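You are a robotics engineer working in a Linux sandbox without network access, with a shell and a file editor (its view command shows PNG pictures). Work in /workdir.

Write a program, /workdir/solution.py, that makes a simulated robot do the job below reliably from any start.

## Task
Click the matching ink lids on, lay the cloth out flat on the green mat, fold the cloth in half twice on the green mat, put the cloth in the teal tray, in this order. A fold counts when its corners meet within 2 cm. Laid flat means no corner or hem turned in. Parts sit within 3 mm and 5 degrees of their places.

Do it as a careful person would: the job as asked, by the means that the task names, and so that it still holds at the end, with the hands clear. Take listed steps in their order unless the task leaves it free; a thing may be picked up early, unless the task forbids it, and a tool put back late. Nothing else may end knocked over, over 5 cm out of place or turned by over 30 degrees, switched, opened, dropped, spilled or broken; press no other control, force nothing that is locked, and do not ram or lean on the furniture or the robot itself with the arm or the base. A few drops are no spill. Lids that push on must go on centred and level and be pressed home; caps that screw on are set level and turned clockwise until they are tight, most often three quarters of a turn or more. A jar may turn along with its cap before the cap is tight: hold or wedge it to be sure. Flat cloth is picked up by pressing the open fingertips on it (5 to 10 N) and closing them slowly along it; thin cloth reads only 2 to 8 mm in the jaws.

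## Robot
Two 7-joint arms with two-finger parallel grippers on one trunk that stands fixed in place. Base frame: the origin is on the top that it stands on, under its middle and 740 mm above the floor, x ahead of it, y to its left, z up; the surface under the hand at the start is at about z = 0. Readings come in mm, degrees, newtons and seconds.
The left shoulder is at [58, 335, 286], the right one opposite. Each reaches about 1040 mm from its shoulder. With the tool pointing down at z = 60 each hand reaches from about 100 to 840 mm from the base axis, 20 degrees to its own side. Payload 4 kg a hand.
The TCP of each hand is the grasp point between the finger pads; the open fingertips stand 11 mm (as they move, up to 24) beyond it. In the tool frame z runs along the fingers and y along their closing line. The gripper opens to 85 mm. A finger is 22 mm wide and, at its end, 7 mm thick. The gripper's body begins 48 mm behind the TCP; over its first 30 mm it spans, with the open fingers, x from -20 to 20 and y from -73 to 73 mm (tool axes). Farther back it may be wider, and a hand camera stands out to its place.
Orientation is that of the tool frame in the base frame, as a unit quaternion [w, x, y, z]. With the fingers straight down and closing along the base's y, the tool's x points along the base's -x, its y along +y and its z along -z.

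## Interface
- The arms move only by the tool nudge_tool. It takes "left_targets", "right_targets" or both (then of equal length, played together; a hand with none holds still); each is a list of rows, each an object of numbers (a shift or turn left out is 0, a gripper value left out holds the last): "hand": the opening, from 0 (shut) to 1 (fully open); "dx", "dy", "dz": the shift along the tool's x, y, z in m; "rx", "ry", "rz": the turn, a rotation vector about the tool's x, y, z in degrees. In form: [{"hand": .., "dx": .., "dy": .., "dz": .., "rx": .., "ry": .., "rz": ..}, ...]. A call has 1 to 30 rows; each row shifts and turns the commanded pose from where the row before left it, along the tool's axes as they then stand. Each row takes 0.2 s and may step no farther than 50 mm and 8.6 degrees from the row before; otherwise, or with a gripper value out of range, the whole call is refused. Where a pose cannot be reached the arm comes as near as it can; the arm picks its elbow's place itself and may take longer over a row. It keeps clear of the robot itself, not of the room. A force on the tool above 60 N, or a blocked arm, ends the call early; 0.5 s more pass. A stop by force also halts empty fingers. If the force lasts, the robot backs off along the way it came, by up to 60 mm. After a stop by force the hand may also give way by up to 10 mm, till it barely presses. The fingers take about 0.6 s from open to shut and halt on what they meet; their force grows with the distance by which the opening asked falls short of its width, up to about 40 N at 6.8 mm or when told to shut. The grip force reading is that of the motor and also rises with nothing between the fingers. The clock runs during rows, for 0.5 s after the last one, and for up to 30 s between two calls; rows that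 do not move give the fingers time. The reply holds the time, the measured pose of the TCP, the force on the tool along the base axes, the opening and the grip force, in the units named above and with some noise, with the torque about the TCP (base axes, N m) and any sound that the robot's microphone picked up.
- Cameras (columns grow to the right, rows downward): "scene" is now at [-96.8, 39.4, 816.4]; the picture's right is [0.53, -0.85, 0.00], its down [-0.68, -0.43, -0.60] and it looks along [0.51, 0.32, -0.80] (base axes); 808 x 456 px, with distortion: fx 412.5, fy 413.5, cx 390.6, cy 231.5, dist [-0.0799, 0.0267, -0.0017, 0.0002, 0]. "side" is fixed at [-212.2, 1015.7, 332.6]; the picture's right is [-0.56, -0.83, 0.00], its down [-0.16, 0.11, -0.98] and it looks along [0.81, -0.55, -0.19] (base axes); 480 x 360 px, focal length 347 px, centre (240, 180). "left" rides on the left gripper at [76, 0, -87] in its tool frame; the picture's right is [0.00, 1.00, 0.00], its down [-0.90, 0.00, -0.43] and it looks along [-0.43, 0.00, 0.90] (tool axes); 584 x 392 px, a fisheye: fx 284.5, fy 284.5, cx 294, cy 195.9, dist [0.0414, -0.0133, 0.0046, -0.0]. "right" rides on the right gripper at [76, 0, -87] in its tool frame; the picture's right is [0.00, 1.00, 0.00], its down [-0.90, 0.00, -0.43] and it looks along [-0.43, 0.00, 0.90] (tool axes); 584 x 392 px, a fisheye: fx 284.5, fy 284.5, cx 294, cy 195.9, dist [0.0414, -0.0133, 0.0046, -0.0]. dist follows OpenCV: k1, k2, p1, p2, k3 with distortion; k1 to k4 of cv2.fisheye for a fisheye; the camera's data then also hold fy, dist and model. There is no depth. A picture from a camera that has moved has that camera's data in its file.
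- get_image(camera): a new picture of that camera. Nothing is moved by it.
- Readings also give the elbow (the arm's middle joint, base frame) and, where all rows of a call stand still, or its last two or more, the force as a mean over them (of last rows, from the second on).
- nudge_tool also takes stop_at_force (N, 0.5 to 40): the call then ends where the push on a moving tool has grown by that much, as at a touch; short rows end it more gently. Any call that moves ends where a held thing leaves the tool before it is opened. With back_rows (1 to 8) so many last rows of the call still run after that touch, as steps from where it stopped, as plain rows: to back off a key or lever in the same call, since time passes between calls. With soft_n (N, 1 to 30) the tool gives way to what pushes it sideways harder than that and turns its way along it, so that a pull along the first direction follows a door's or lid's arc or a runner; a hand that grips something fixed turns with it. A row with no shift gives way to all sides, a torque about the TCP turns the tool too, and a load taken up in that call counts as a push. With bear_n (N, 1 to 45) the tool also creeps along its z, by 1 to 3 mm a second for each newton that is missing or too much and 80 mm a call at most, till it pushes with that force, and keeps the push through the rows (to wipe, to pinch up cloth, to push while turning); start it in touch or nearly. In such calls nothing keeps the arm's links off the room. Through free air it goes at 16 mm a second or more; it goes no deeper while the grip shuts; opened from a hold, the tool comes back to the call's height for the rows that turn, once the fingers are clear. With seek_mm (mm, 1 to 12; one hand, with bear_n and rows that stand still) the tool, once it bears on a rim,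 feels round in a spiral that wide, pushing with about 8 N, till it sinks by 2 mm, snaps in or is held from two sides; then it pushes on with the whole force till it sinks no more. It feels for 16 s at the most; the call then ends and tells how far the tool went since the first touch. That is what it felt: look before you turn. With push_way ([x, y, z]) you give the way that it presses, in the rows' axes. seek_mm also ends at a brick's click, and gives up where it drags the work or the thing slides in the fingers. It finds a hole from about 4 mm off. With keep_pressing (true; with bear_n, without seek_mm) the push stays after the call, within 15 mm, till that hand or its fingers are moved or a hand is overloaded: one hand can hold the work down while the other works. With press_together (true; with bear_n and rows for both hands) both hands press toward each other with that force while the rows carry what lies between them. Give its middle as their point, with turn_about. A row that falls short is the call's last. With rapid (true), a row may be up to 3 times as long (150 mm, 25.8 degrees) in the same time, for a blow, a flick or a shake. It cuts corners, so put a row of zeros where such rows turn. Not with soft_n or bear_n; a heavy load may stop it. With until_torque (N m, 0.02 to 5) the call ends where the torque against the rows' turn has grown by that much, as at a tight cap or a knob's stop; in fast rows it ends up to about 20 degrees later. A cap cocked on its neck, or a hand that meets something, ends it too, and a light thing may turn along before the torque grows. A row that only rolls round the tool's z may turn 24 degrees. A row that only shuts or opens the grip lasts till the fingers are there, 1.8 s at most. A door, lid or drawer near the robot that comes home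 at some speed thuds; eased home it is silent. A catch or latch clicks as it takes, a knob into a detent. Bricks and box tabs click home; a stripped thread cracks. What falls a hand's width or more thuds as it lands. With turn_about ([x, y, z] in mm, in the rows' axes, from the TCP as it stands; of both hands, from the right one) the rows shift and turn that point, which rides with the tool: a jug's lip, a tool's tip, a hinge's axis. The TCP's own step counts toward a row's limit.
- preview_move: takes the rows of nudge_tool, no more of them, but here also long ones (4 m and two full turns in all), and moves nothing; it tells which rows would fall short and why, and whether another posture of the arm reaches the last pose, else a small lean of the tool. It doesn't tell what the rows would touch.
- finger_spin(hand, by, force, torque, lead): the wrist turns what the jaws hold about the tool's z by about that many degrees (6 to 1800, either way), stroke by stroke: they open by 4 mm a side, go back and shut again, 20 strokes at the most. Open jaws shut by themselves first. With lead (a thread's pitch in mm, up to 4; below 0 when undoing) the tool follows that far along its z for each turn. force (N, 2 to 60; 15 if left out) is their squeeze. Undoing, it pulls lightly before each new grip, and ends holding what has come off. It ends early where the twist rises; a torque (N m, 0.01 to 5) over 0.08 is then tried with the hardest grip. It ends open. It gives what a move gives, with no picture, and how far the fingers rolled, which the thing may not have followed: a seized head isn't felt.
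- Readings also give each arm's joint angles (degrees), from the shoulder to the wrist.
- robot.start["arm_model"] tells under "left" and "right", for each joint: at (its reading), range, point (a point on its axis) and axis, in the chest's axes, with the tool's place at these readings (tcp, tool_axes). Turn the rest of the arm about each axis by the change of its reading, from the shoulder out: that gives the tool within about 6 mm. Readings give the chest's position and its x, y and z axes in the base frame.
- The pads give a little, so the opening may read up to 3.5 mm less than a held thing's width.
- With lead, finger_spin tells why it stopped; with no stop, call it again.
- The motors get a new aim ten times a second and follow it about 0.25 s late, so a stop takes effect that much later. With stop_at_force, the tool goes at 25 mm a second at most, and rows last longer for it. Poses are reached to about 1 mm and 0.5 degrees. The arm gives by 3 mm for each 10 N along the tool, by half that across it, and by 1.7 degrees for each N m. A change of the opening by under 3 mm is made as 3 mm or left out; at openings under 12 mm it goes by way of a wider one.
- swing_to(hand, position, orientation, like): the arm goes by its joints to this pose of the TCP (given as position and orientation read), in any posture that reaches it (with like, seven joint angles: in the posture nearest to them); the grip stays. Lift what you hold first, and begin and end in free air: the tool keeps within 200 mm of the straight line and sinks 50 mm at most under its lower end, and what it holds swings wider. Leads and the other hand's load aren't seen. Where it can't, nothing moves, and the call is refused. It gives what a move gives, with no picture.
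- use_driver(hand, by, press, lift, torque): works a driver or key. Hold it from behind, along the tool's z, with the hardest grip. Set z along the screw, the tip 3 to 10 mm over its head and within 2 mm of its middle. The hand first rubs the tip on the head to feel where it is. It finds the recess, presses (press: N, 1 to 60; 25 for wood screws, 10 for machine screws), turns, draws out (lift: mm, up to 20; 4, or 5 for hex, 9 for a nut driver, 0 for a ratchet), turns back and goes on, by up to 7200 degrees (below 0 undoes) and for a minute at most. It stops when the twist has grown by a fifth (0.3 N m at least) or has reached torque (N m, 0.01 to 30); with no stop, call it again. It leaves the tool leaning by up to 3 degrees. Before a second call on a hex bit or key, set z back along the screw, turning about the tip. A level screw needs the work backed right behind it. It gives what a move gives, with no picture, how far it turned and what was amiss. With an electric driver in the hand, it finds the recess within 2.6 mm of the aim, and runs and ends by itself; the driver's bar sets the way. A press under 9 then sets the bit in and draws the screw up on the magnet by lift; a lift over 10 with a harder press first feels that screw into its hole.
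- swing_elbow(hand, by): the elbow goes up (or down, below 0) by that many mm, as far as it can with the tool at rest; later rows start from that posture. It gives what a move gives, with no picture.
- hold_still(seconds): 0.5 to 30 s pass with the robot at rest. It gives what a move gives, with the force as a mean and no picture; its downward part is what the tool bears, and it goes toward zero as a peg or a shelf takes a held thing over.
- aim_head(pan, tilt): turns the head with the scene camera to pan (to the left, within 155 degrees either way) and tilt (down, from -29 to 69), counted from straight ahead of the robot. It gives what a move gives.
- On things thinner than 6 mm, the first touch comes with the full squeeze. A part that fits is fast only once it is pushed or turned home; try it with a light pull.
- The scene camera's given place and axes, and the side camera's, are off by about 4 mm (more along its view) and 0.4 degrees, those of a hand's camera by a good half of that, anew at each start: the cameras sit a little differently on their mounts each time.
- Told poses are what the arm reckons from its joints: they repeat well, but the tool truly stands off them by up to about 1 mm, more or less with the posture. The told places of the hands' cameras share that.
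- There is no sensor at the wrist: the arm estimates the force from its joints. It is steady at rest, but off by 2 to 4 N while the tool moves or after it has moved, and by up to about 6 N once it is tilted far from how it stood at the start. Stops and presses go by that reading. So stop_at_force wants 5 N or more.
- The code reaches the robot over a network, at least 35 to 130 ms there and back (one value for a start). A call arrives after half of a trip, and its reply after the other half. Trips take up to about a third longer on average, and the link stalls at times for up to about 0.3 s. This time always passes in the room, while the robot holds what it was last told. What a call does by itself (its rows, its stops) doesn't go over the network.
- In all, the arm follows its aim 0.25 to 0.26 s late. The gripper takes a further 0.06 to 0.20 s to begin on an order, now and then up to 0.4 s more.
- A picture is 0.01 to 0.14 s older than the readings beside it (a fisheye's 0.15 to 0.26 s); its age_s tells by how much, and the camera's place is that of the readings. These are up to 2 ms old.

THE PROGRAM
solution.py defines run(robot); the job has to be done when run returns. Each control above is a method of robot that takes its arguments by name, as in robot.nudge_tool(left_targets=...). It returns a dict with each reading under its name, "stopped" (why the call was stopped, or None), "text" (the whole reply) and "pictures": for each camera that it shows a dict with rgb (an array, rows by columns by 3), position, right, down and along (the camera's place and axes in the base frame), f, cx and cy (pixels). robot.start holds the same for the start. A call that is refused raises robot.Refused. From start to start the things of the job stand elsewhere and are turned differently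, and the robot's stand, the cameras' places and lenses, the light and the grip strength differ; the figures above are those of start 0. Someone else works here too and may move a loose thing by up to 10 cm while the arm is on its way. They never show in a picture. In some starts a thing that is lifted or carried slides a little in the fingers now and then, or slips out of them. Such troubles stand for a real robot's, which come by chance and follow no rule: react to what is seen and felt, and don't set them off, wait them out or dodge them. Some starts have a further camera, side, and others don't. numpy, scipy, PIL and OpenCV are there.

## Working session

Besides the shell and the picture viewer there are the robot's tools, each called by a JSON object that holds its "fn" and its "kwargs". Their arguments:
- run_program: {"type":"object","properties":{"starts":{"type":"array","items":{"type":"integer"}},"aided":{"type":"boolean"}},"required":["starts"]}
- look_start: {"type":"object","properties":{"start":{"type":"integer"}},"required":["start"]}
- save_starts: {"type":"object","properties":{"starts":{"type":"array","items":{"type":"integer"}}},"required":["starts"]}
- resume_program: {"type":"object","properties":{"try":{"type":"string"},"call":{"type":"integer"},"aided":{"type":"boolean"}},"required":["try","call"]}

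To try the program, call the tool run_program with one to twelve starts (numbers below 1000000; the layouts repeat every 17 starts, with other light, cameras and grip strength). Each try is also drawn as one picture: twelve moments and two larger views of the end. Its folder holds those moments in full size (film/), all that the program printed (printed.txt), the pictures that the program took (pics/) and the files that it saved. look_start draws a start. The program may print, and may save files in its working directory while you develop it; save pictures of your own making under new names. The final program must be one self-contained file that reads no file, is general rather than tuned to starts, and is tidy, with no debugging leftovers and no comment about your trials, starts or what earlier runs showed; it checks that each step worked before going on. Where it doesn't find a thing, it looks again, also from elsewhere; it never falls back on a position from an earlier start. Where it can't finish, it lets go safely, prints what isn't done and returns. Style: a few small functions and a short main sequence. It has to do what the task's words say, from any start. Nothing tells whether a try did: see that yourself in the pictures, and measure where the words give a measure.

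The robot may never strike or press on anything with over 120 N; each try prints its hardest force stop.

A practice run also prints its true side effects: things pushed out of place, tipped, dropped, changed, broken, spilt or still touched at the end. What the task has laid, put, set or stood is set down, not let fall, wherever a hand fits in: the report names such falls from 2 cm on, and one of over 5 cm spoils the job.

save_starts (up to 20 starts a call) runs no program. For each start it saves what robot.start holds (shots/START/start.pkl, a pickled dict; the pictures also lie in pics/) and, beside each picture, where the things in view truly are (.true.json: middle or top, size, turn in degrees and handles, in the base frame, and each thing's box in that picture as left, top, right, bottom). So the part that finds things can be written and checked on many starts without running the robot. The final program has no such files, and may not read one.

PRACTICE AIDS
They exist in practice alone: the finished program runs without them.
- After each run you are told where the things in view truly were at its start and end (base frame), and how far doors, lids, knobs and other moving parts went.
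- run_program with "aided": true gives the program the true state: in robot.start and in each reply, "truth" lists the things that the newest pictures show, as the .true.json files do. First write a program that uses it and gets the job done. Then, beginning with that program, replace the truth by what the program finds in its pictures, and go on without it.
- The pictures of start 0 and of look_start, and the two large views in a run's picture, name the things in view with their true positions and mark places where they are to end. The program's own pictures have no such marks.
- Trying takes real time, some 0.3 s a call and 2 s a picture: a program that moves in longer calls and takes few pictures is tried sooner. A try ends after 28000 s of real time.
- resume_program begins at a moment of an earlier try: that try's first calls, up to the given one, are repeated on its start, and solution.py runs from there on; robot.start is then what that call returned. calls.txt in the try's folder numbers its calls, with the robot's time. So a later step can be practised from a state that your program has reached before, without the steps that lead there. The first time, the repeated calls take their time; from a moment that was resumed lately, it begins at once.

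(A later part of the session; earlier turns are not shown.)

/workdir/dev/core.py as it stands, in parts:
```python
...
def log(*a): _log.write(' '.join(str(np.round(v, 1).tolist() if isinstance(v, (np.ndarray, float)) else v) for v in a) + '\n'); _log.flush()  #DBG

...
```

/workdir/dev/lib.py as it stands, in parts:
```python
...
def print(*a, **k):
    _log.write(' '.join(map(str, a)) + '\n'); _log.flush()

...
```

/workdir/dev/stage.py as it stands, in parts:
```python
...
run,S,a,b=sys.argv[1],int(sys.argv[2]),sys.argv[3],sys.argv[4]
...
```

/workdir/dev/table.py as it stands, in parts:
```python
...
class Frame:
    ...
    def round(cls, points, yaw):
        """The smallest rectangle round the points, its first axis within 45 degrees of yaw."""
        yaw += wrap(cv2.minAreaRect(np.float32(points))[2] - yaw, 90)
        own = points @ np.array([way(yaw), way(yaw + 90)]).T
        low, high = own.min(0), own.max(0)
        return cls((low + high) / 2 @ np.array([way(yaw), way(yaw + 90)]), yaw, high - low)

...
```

```bash
cd /workdir; cat > dev/shear.py <<'E'
import re,sys,glob,numpy as np
for run in sys.argv[1:]:
  for d in sorted(glob.glob(f'runs/{run}_*'),key=lambda d:int(d.split('start')[1])):
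    out=[]
    for l in open(d+'/log.txt'):
        if l.startswith('STAGE STRIP'):
            k=np.array(eval(re.search(r'\[\[.*?\]\]',l).group(0)),float)
            dd=np.linalg.norm(k[:,None]-k[None],axis=2)
            pr=min((((0,1),(2,3)),((0,3),(1,2))),key=lambda p:max(dd[p[0]],dd[p[1]]))
            pr=sorted(pr,key=lambda p:k[list(p),0].mean()+k[list(p),1].mean())
            if not out: top=[max(p,key=lambda i:k[i,2]) for p in pr]
            u=k[list(pr[1]),:2].mean(0)-k[list(pr[0]),:2].mean(0); L=np.linalg.norm(u); u/=L; v=np.array([-u[1],u[0]])
            s=[]
            for p in pr:
                t=[i for i in p if i in top]; t=t[0] if len(t)==1 else p[0]; b=[i for i in p if i!=t][0]
                e=k[t]-k[b]; s.append(f'({e[:2]@u:.0f},{e[:2]@v:.0f},z{k[t,2]:.0f}/{k[b,2]:.0f})')
            out.append(' '.join(s)+f' L{L:.0f}')
        elif l.startswith('STAGE PACKET'):
            k=np.array(eval(re.search(r'\[\[.*?\]\]',l).group(0)),int); out.append('PK'+str((k-np.r_[k[k[:,2].argmin(),:2],0]).tolist()).replace(' ','')); break
    print(d[5:],' | '.join(out))
E
python3 dev/shear.py 118 121 123
```

```text
118_start0 (6,0,z10/3) (-0,1,z5/3) L274 | (1,-1,z5/3) (5,-1,z1/-15) L272 | PK[[1,1,5],[-3,-7,6],[2,0,16],[0,0,3]]
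118_start1 
118_start2 (6,-0,z13/5) (3,-4,z5/3) L275 | (-4,4,z5/3) (1,-1,z9/-14) L271 | PK[[-3,-4,5],[-3,-6,6],[-5,-6,8],[0,0,3]]
118_start3 (6,2,z19/3) (4,1,z12/9) L274 | (6,-0,z12/3) (3,2,z12/9) L273 | (6,-0,z9/3) (3,2,z12/9) L273 | (3,2,z4/5) (0,-3,z3/6) L277 | (-1,3,z3/6) (-2,-1,z-37/-37) L252 | (-1,3,z3/6) (-2,-1,z-37/-37) L252 | (-1,3,z3/6) (-2,-1,z-37/-37) L252 | (-1,3,z3/6) (-2,-1,z-37/-37) L252 | (-1,3,z3/6) (-2,-1,z-37/-37) L252
118_start4 (5,-2,z4/3) (3,-1,z4/3) L274 | (0,1,z4/3) (-1,1,z-6/-19) L269 | PK[[-2,-1,4],[-5,1,8],[-6,7,8],[0,0,3]]
118_start5 (7,0,z5/3) (3,2,z4/3) L276 | (-2,-2,z4/3) (2,-2,z-27/-37) L252 | (-2,-2,z4/3) (2,-2,z-27/-37) L252 | (26,11,z5/20) (197,-15,z3/3) L112 | (-9,-3,z7/3) (-13,-50,z3/3) L272 | (17,34,z4/4) (14,2,z-18/-16) L266 | PK[[-24,37,4],[0,0,3],[-38,130,5],[11,17,3]]
118_start7 (7,-0,z12/6) (-1,6,z5/3) L272 | (6,3,z12/6) (-1,6,z5/3) L273 | (2,-6,z5/3) (-2,-2,z8/-10) L271 | PK[[13,8,5],[0,0,3],[-16,6,7],[8,6,3]]
118_start9 (4,1,z7/3) (2,-2,z6/3) L276 | (-2,-0,z6/3) (-4,-2,z6/1) L276 | (-1,-0,z6/3) (-1,-0,z9/1) L276 | (-1,-0,z6/3) (-2,-0,z8/1) L276 | (-2,-0,z6/3) (-1,-1,z14/1) L274 | (-2,-0,z6/3) (-2,-0,z7/1) L276
118_start11 (-2,-2,z4/3) (-1,-3,z4/3) L276 | (1,2,z4/3) (2,2,z-11/-12) L271 | PK[[-2,1,4],[11,-17,13],[2,-11,13],[0,0,3]]
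118_start12 
118_start13 (2,0,z12/8) (2,0,z5/3) L275 | (0,0,z5/3) (6,-1,z-4/-17) L271 | PK[[0,0,5],[0,-5,6],[-3,-2,9],[0,0,3]]
118_start14 
121_start1 (-1,10,z4/3) (-1,-3,z5/4) L277 | (10,6,z8/14) (13,-34,z0/1) L274 | (12,6,z8/15) (8,-38,z-20/-10) L267 | (12,6,z8/15) (4,-35,z-20/-12) L264 | (12,6,z8/15) (4,-33,z-22/-13) L262 | PK[[0,0,7],[18,-15,24],[-40,190,28],[5,-14,12]]
121_start3 (5,3,z17/3) (1,-2,z10/8) L274 | (-1,2,z10/8) (2,-4,z10/-12) L274 | PK[[-2,0,6],[0,2,8],[0,5,9],[0,0,4]]
121_start5 (10,0,z5/3) (4,-1,z5/3) L275 | (-3,-1,z5/3) (-9,-1,z2/-1) L275 | PK[[0,-3,5],[-21,38,12],[-24,33,15],[0,0,3]]
121_start6 (3,-0,z12/6) (3,-15,z17/15) L273 | (-4,15,z15/15) (-2,-1,z10/-5) L272 | PK[[0,0,5],[1,-1,7],[0,6,14],[16,11,5]]
121_start7 (5,7,z23/3) (1,0,z10/3) L273 | (0,0,z10/3) (3,-5,z9/-10) L272 | PK[[-2,0,8],[0,4,9],[-6,16,7],[0,0,3]]
121_start8 (9,1,z8/5) (1,-1,z8/6) L273 | (1,1,z8/7) (14,-3,z-10/-33) L261
121_start9 
121_start10 (2,2,z14/11) (1,0,z5/3) L275 | (0,0,z5/3) (9,0,z-6/-27) L269 | PK[[0,0,5],[7,0,8],[18,11,30],[0,0,3]]
121_start12 
121_start14 
121_start15 (2,-3,z3/3) (4,1,z10/6) L276 | (-2,-2,z12/6) (11,3,z1/-15) L271 | PK[[1,-2,4],[2,-11,9],[-3,-2,21],[0,0,3]]
121_start16 (4,-0,z6/3) (6,-4,z11/3) L273 | (-4,4,z11/3) (2,1,z-3/-17) L271 | (-4,4,z11/3) (2,3,z-4/-17) L271 | (-4,4,z11/3) (3,4,z-4/-17) L272 | PK[[-2,-3,6],[-7,0,9],[1,3,10],[0,0,3]]
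123_start0 (6,0,z5/3) (4,0,z5/3) L277 | (-2,-2,z5/3) (0,1,z-18/-25) L267 | (-2,-5,z5/3) (-1,2,z-16/-24) L268 | (-3,-5,z5/3) (-2,2,z-15/-24) L269 | (-3,-5,z6/3) (-2,1,z-15/-24) L269 | (-3,-3,z6/3) (-3,2,z-15/-21) L269
123_start1 (8,9,z6/5) (-3,-3,z6/5) L272 | (3,3,z6/6) (2,-16,z-1/-11) L274 | PK[[-3,3,5],[9,-5,5],[-7,0,7],[0,0,4]]
123_start2 
123_start4 (3,-2,z4/3) (4,2,z9/3) L275 | (-2,-1,z8/3) (10,3,z-24/-35) L258 | (-7,-4,z9/3) (8,4,z-12/-28) L265 | (-6,-4,z9/3) (11,3,z-19/-33) L259 | (-13,-10,z9/3) (3,5,z-5/-22) L266 | (-12,-13,z8/3) (13,3,z-9/-30) L261 | PK[[0,0,3],[-9,0,13],[-7,12,12],[-13,11,3]]
123_start5 (5,-2,z4/3) (4,-4,z6/3) L276 | (-2,1,z8/3) (-2,1,z-2/-12) L275 | PK[[-3,-2,5],[0,2,6],[2,2,8],[0,0,3]]
123_start6 (5,-5,z3/3) (4,0,z4/3) L277 | (-3,0,z4/3) (-3,1,z-3/-6) L276 | PK[[0,-3,4],[-11,22,14],[-13,24,14],[0,0,3]]
123_start8 (7,-3,z6/4) (4,-3,z11/8) L274 | (4,1,z6/4) (4,-2,z11/8) L274 | (8,3,z8/9) (9,-22,z-10/-12) L271 | PK[[-20,19,6],[0,0,4],[-22,9,8],[-18,11,7]]
123_start9 
123_start10 (6,-2,z16/9) (4,-4,z10/7) L275 | (-4,3,z10/7) (1,1,z9/-13) L275 | (-4,3,z10/7) (3,0,z9/-15) L274 | PK[[-9,18,5],[0,0,3],[-7,3,7],[-5,21,3]]
123_start11 (7,2,z6/4) (7,3,z4/3) L278 | (-5,-2,z5/3) (4,-9,z-7/-23) L272 | PK[[2,-5,4],[-23,23,58],[-29,76,13],[0,0,3]]
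123_start12 
123_start13 (2,4,z5/3) (3,1,z4/3) L277 | (2,5,z5/3) (1,2,z4/3) L274 | (2,6,z5/3) (3,1,z4/3) L275 | (0,6,z5/3) (3,1,z4/3) L275 | (12,1,z6/5) (19,-32,z-16/-18) L268 | PK[[-1,10,6],[26,-32,8],[-7,14,23],[0,0,5]]
```

```bash
cd /workdir; python3 dev/stage.py 123 300 'STAGE STRIP' 'STAGE PACKET' 8,10,11,6,5 200 1; python3 -c "
import cv2; print(cv2.imread('/tmp/a.png').shape)"
```

```text
(1800, 1800, 3)
```

View /tmp/a.png

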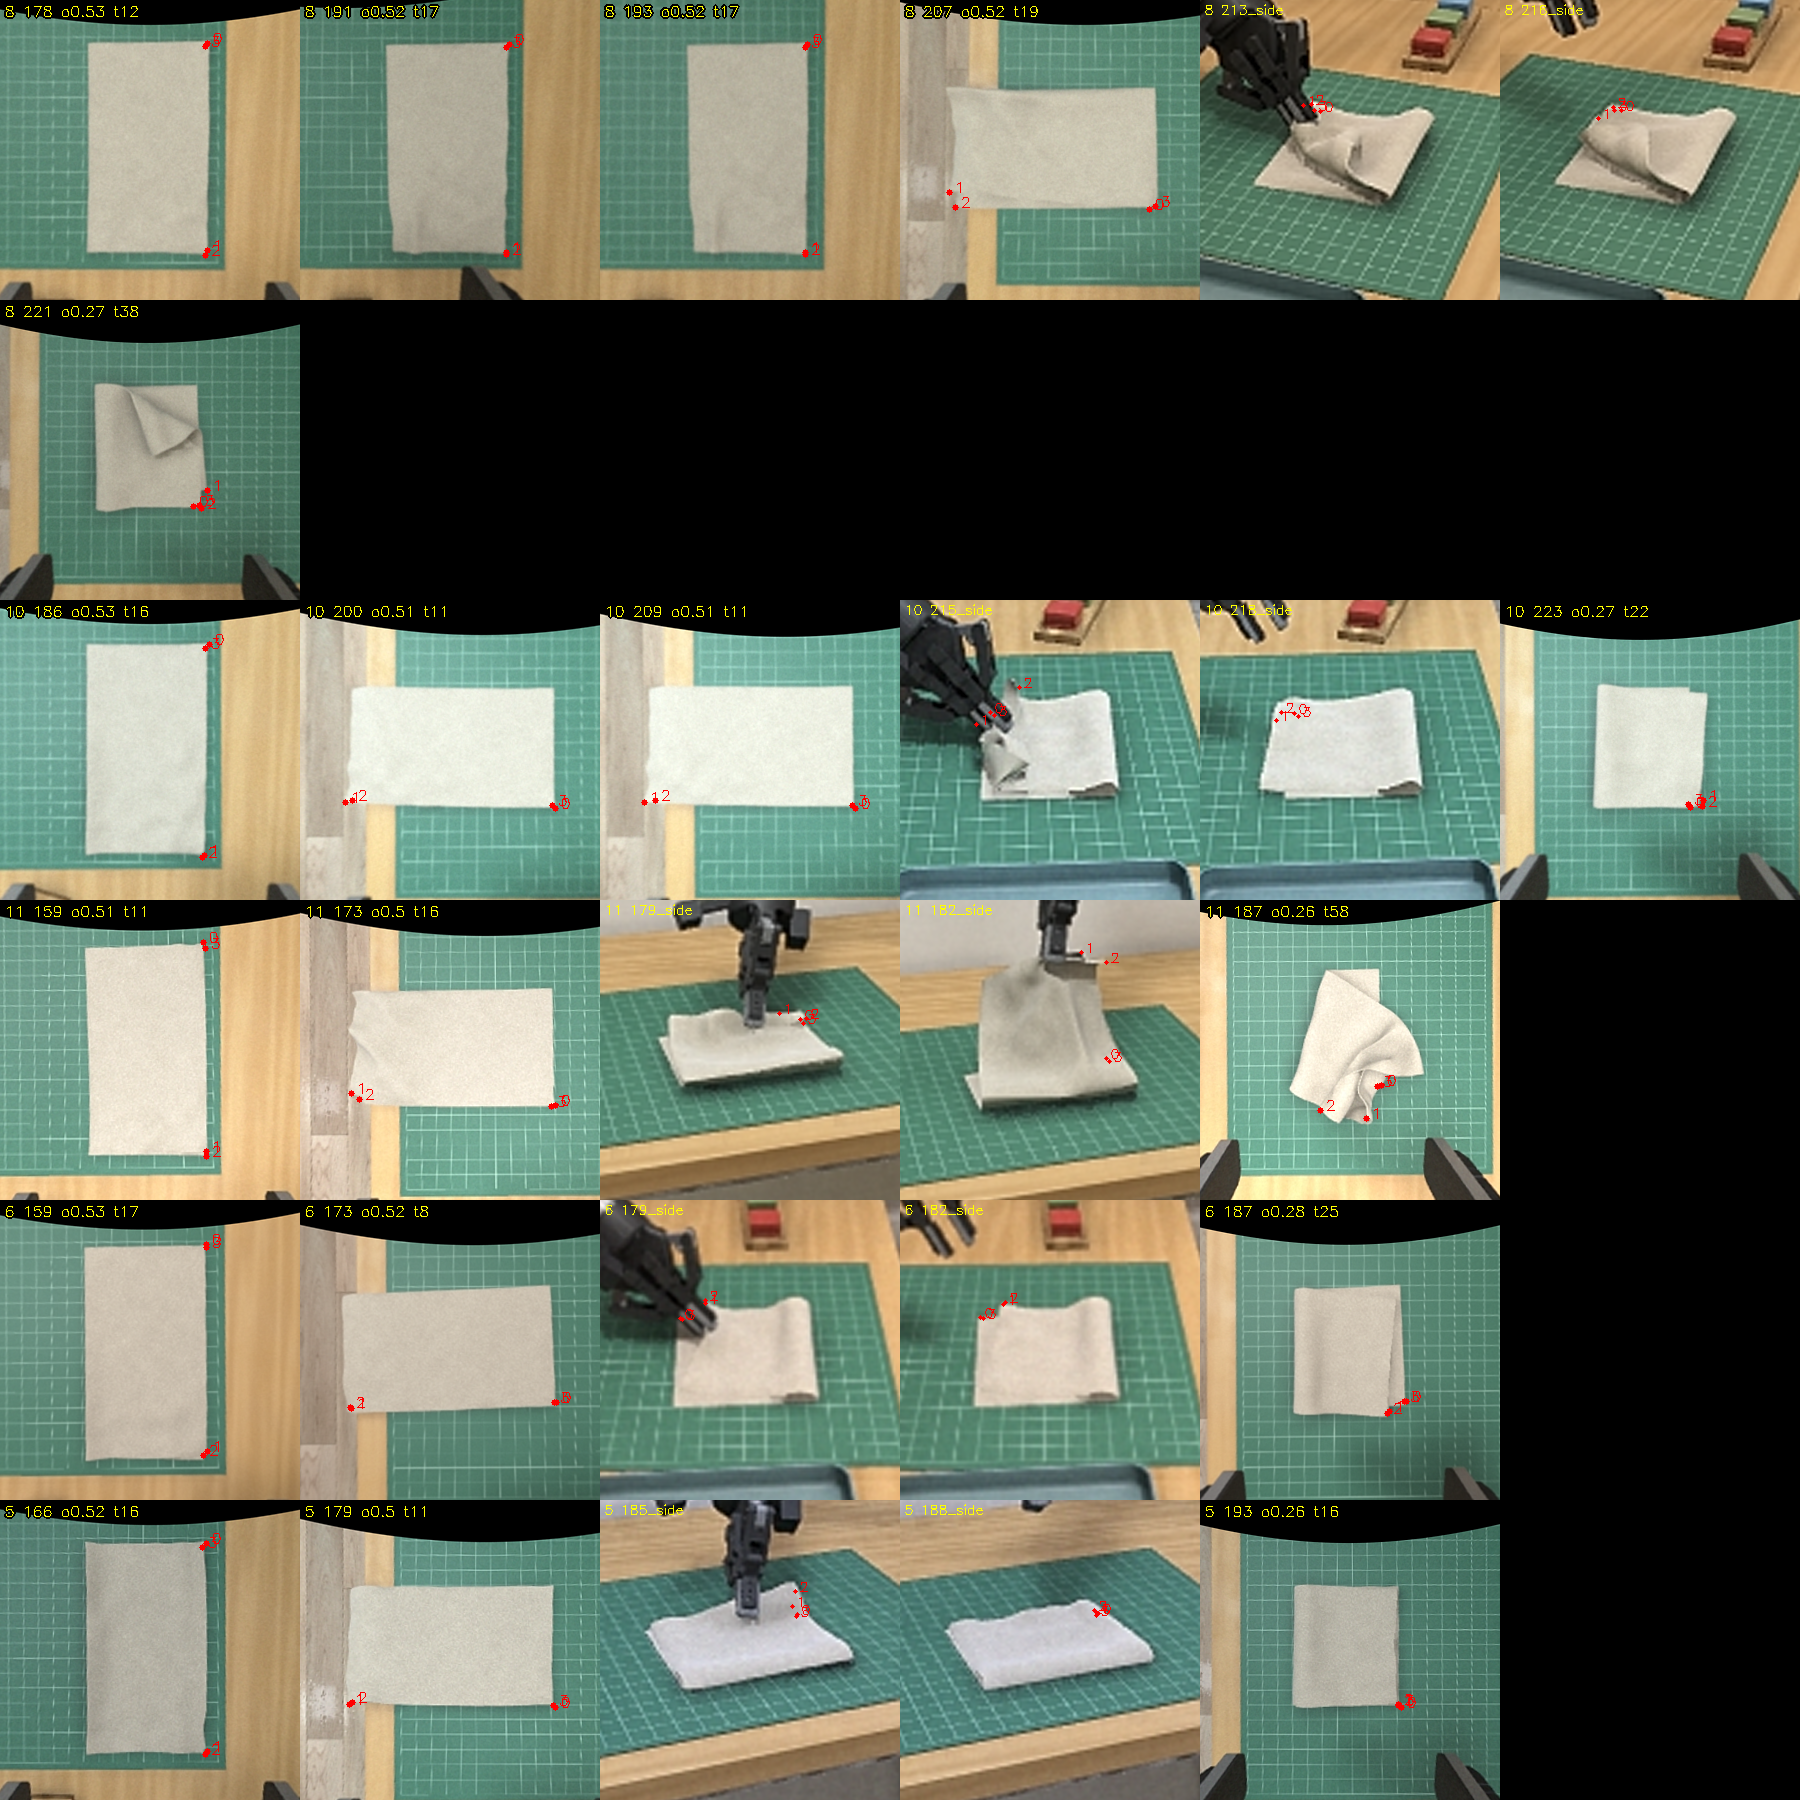

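```bash
cd /workdir; cat > dev/jut.py <<'E'
import re,sys,glob,pickle,numpy as np
ax=np.array([[1,1],[-1,1]])/2**.5
for run in sys.argv[1:]:
  for d in sorted(glob.glob(f'runs/{run}_*'),key=lambda d:int(d.split('start')[1])):
    ls=open(d+'/log.txt').read().split('\n')
    st=[i for i,l in enumerate(ls) if l.startswith('STAGE STRIP')]
    for i,j in zip(st,st[1:]):
        seg=ls[i:j]
        if not any(l.startswith('NOTE tow') for l in seg): continue
        K=[np.array(eval(re.search(r'\[\[.*?\]\]',ls[q]).group(0)),float) for q in (i,j)]
        n0=next(l for l in ls[i:] if l.startswith('NOTE strip')).split(); 
        if float(n0[2])<150: continue
        n1=next((l for l in ls[j:] if l.startswith('NOTE strip')),None)
        if not n1: continue
        n1=n1.split()
        tr,_=None,None
        f=sorted(glob.glob(d+'/look*_left.pkl'))[-1]; truth=pickle.load(open(f,'rb'))[1]; m=np.array(truth['green mat']['top'][:2])
        P=[eval(re.search(r'l n=\d+ p=(\[.*?\])',l).group(1)) for l in seg if re.search(r'l n=\d+ p=',l)]
        g=next(q for q,l in enumerate(seg) if l.startswith('GRIP'))
        pg=eval(re.search(r'l n=\d+ p=(\[.*?\])',seg[g-1]).group(1))
        t=next(q for q,l in enumerate(seg) if l.startswith('NOTE tow'))
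        F=next(l for l in seg if l.startswith('NOTE [')).split(']')[0][6:]
        end=[l for l in seg[t:] if re.search(r'l n=\d+ p=',l)]
        e=max((q for q,l in enumerate(end) if float(re.search(r' w=([\d.]+)',l).group(1))<12),default=0); pe=eval(re.search(r'l n=\d+ p=(\[.*?\])',end[e]).group(1))
        a0=np.sort(K[0][:,0])[:2].mean(); tb=np.sort(K[1][:,1])[:2].mean(); o=np.argsort(K[1][:,1]); u=K[1][o[2:],:2].mean(0)-K[1][o[:2],:2].mean(0)
        hg,he=ax@(np.array(pg[:2])-m),ax@(np.array(pe[:2])-m)
        edge=[float(l.split()[2]) for l in ls if l.startswith('NOTE touch')][-1:]
        print(d[5:],'F',F,seg[g][5:],'nose %.0f'%(hg[0]-a0),'bite %.0f'%(K[0][:,1].mean()+158-hg[1]),'end',he.round(),'trail %.0f'%tb,'end-trail %.0f'%(he[1]-tb),'truejut %.0f'%(tb+277-219),'est',n1[-1],'yaw %.0f'%np.degrees(np.arctan2(u[1],u[0])),n1[2],edge,'w',re.search(r' w=([\d.]+)',end[e]).group(1))
E
python3 dev/jut.py 118 121 123
```

```text
118_start0 F -1.7, 0.2, 5.1 3.0 nose 21 bite 15 end [ 90. 224.] trail -30 end-trail 255 truejut 28 est 27.9 yaw 90 90.4 [218.3] w 2.2
118_start2 F -1.9, -1.2, 4.5 2.7 nose 15 bite 19 end [ 81. 222.] trail -37 end-trail 259 truejut 21 est 20.4 yaw 92 91.3 [219.0] w 2.7
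118_start3 F -2.4, -1.8, 10.6 2.7 nose 17 bite 18 end [ 78. 249.] trail -10 end-trail 260 truejut 48 est 23.3 yaw 91 90.8 [235.4] w 2.7
118_start4 F -2.6, 0.3, 6.3 2.9 nose 24 bite 16 end [ 84. 225.] trail -25 end-trail 250 truejut 33 est 32.0 yaw 90 91.5 [217.7] w 2.4
118_start5 F -1.4, 0.8, 10.9 4.0 nose 26 bite 14 end [ 90. 226.] trail -14 end-trail 240 truejut 44 est 38.2 yaw 86 87.6 [215.1] w 1.7
118_start5 F -3.3, 2.1, 9.5 2.6 nose 19 bite 26 end [ 87. 226.] trail -23 end-trail 249 truejut 35 est 25.3 yaw 89 88.7 [215.1] w 2.6
118_start7 F -2.2, -0.1, 8.7 2.8 nose 18 bite 23 end [ 90. 228.] trail -34 end-trail 262 truejut 24 est 20.4 yaw 92 91.5 [218.5] w 2.4
118_start9 F -2.0, -1.1, 8.6 2.7 nose 22 bite 18 end [ 98. 193.] trail -51 end-trail 244 truejut 7 est 36.8 yaw 88 89.2 [202.2] w 2.1
118_start11 F 0.1, 0.5, 2.8 2.3 nose 16 bite 18 end [ 78. 225.] trail -34 end-trail 259 truejut 24 est 25.6 yaw 91 91.1 [219.1] w 2.3
118_start13 F -1.0, -3.7, 3.6 2.4 nose 19 bite 18 end [ 88. 224.] trail -28 end-trail 252 truejut 30 est 29.2 yaw 89 90.0 [219.5] w 2.4
121_start1 F -2.8, -3.0, 6.5 2.8 nose 23 bite 25 end [ 78. 222.] trail -50 end-trail 272 truejut 8 est 5.5 yaw 97 97.7 [222.2] w 2.8
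121_start3 F 0.1, -1.5, 4.5 2.4 nose 17 bite 18 end [ 87. 222.] trail -34 end-trail 257 truejut 24 est 25.9 yaw 90 90.9 [218.1] w 2.4
121_start5 F -2.8, 1.9, 8.8 4.0 nose 27 bite 13 end [ 94. 224.] trail -46 end-trail 269 truejut 12 est 21.5 yaw 96 96.4 [217.7] w 0.7
121_start6 F -1.4, 0.0, 8.8 3.0 nose 18 bite 19 end [ 83. 223.] trail -28 end-trail 251 truejut 30 est 27.8 yaw 93 91.4 [218.4] w 2.2
121_start7 F -0.1, 1.0, 6.6 2.8 nose 19 bite 20 end [ 88. 223.] trail -33 end-trail 256 truejut 25 est 26.5 yaw 90 90.9 [219.6] w 2.8
121_start8 F -1.2, 0.6, 7.3 2.3 nose 24 bite 15 end [ 96. 224.] trail -16 end-trail 240 truejut 42 est 38.3 yaw 86 87.5 [221.1] w 2.0
121_start10 F -1.0, -0.5, 10.4 6.8 nose 24 bite 17 end [ 90. 225.] trail -24 end-trail 249 truejut 34 est 34.0 yaw 87 89.7 [216.6] w 2.0
121_start15 F -2.3, -0.4, 9.3 4.4 nose 24 bite 15 end [ 87. 221.] trail -34 end-trail 255 truejut 24 est 24.2 yaw 91 90.3 [220.0] w 1.7
121_start16 F -0.8, -0.3, 6.5 2.8 nose 17 bite 15 end [ 86. 223.] trail -29 end-trail 252 truejut 29 est 31.5 yaw 92 91.6 [218.6] w 2.0
123_start0 F -1.3, 0.1, 5.7 3.0 nose 28 bite 15 end [ 88. 222.] trail -24 end-trail 246 truejut 34 est 35.0 yaw 91 90.7 [220.4] w 3.0
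123_start1 F -4.8, -4.2, 8.8 6.0 nose 17 bite 25 end [ 77. 220.] trail -26 end-trail 247 truejut 32 est 24.9 yaw 86 88.2 [222.8] w 2.3
123_start4 F -3.0, -0.9, 9.5 2.9 nose 25 bite 16 end [ 86. 221.] trail -12 end-trail 233 truejut 46 est 40.2 yaw 86 87.8 [220.6] w 1.9
123_start4 F -1.9, -0.2, 5.0 2.4 nose 22 bite 38 end [ 90. 222.] trail -74 end-trail 296 truejut -16 est 24.0 yaw 92 92.3 [220.6] w 2.4
123_start5 F -2.1, 2.4, 11.6 2.6 nose 23 bite 15 end [ 88. 221.] trail -31 end-trail 252 truejut 27 est 29.9 yaw 90 90.0 [217.4] w 2.6
123_start6 F -1.5, -1.1, 7.4 3.0 nose 15 bite 15 end [ 79. 222.] trail -42 end-trail 264 truejut 16 est 19.7 yaw 92 92.0 [216.3] w 3.0
123_start8 F -2.4, -0.8, 10.9 1.2 nose 23 bite 18 end [-142.   12.] trail -154 end-trail 166 truejut -96 est -298.9 yaw 90 180.7 [218.6] w 0.0
123_start8 F -2.1, 0.3, 7.4 2.7 nose 21 bite 29 end [ 67. 221.] trail -27 end-trail 248 truejut 31 est 24.4 yaw 88 90.0 [218.6] w 2.7
123_start10 F -0.8, 0.9, 8.9 2.7 nose 24 bite 18 end [ 83. 221.] trail -31 end-trail 252 truejut 27 est 25.1 yaw 89 89.1 [219.9] w 2.7
123_start11 F 1.0, -0.8, 7.0 3.6 nose 22 bite 20 end [ 86. 221.] trail -26 end-trail 247 truejut 32 est 31.8 yaw 88 90.0 [219.7] w 2.3
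123_start13 F -1.2, -1.4, 10.3 2.9 nose 22 bite 35 end [ 63. 221.] trail -24 end-trail 245 truejut 34 est 28.5 yaw 89 90.0 [221.9] w 2.9
```

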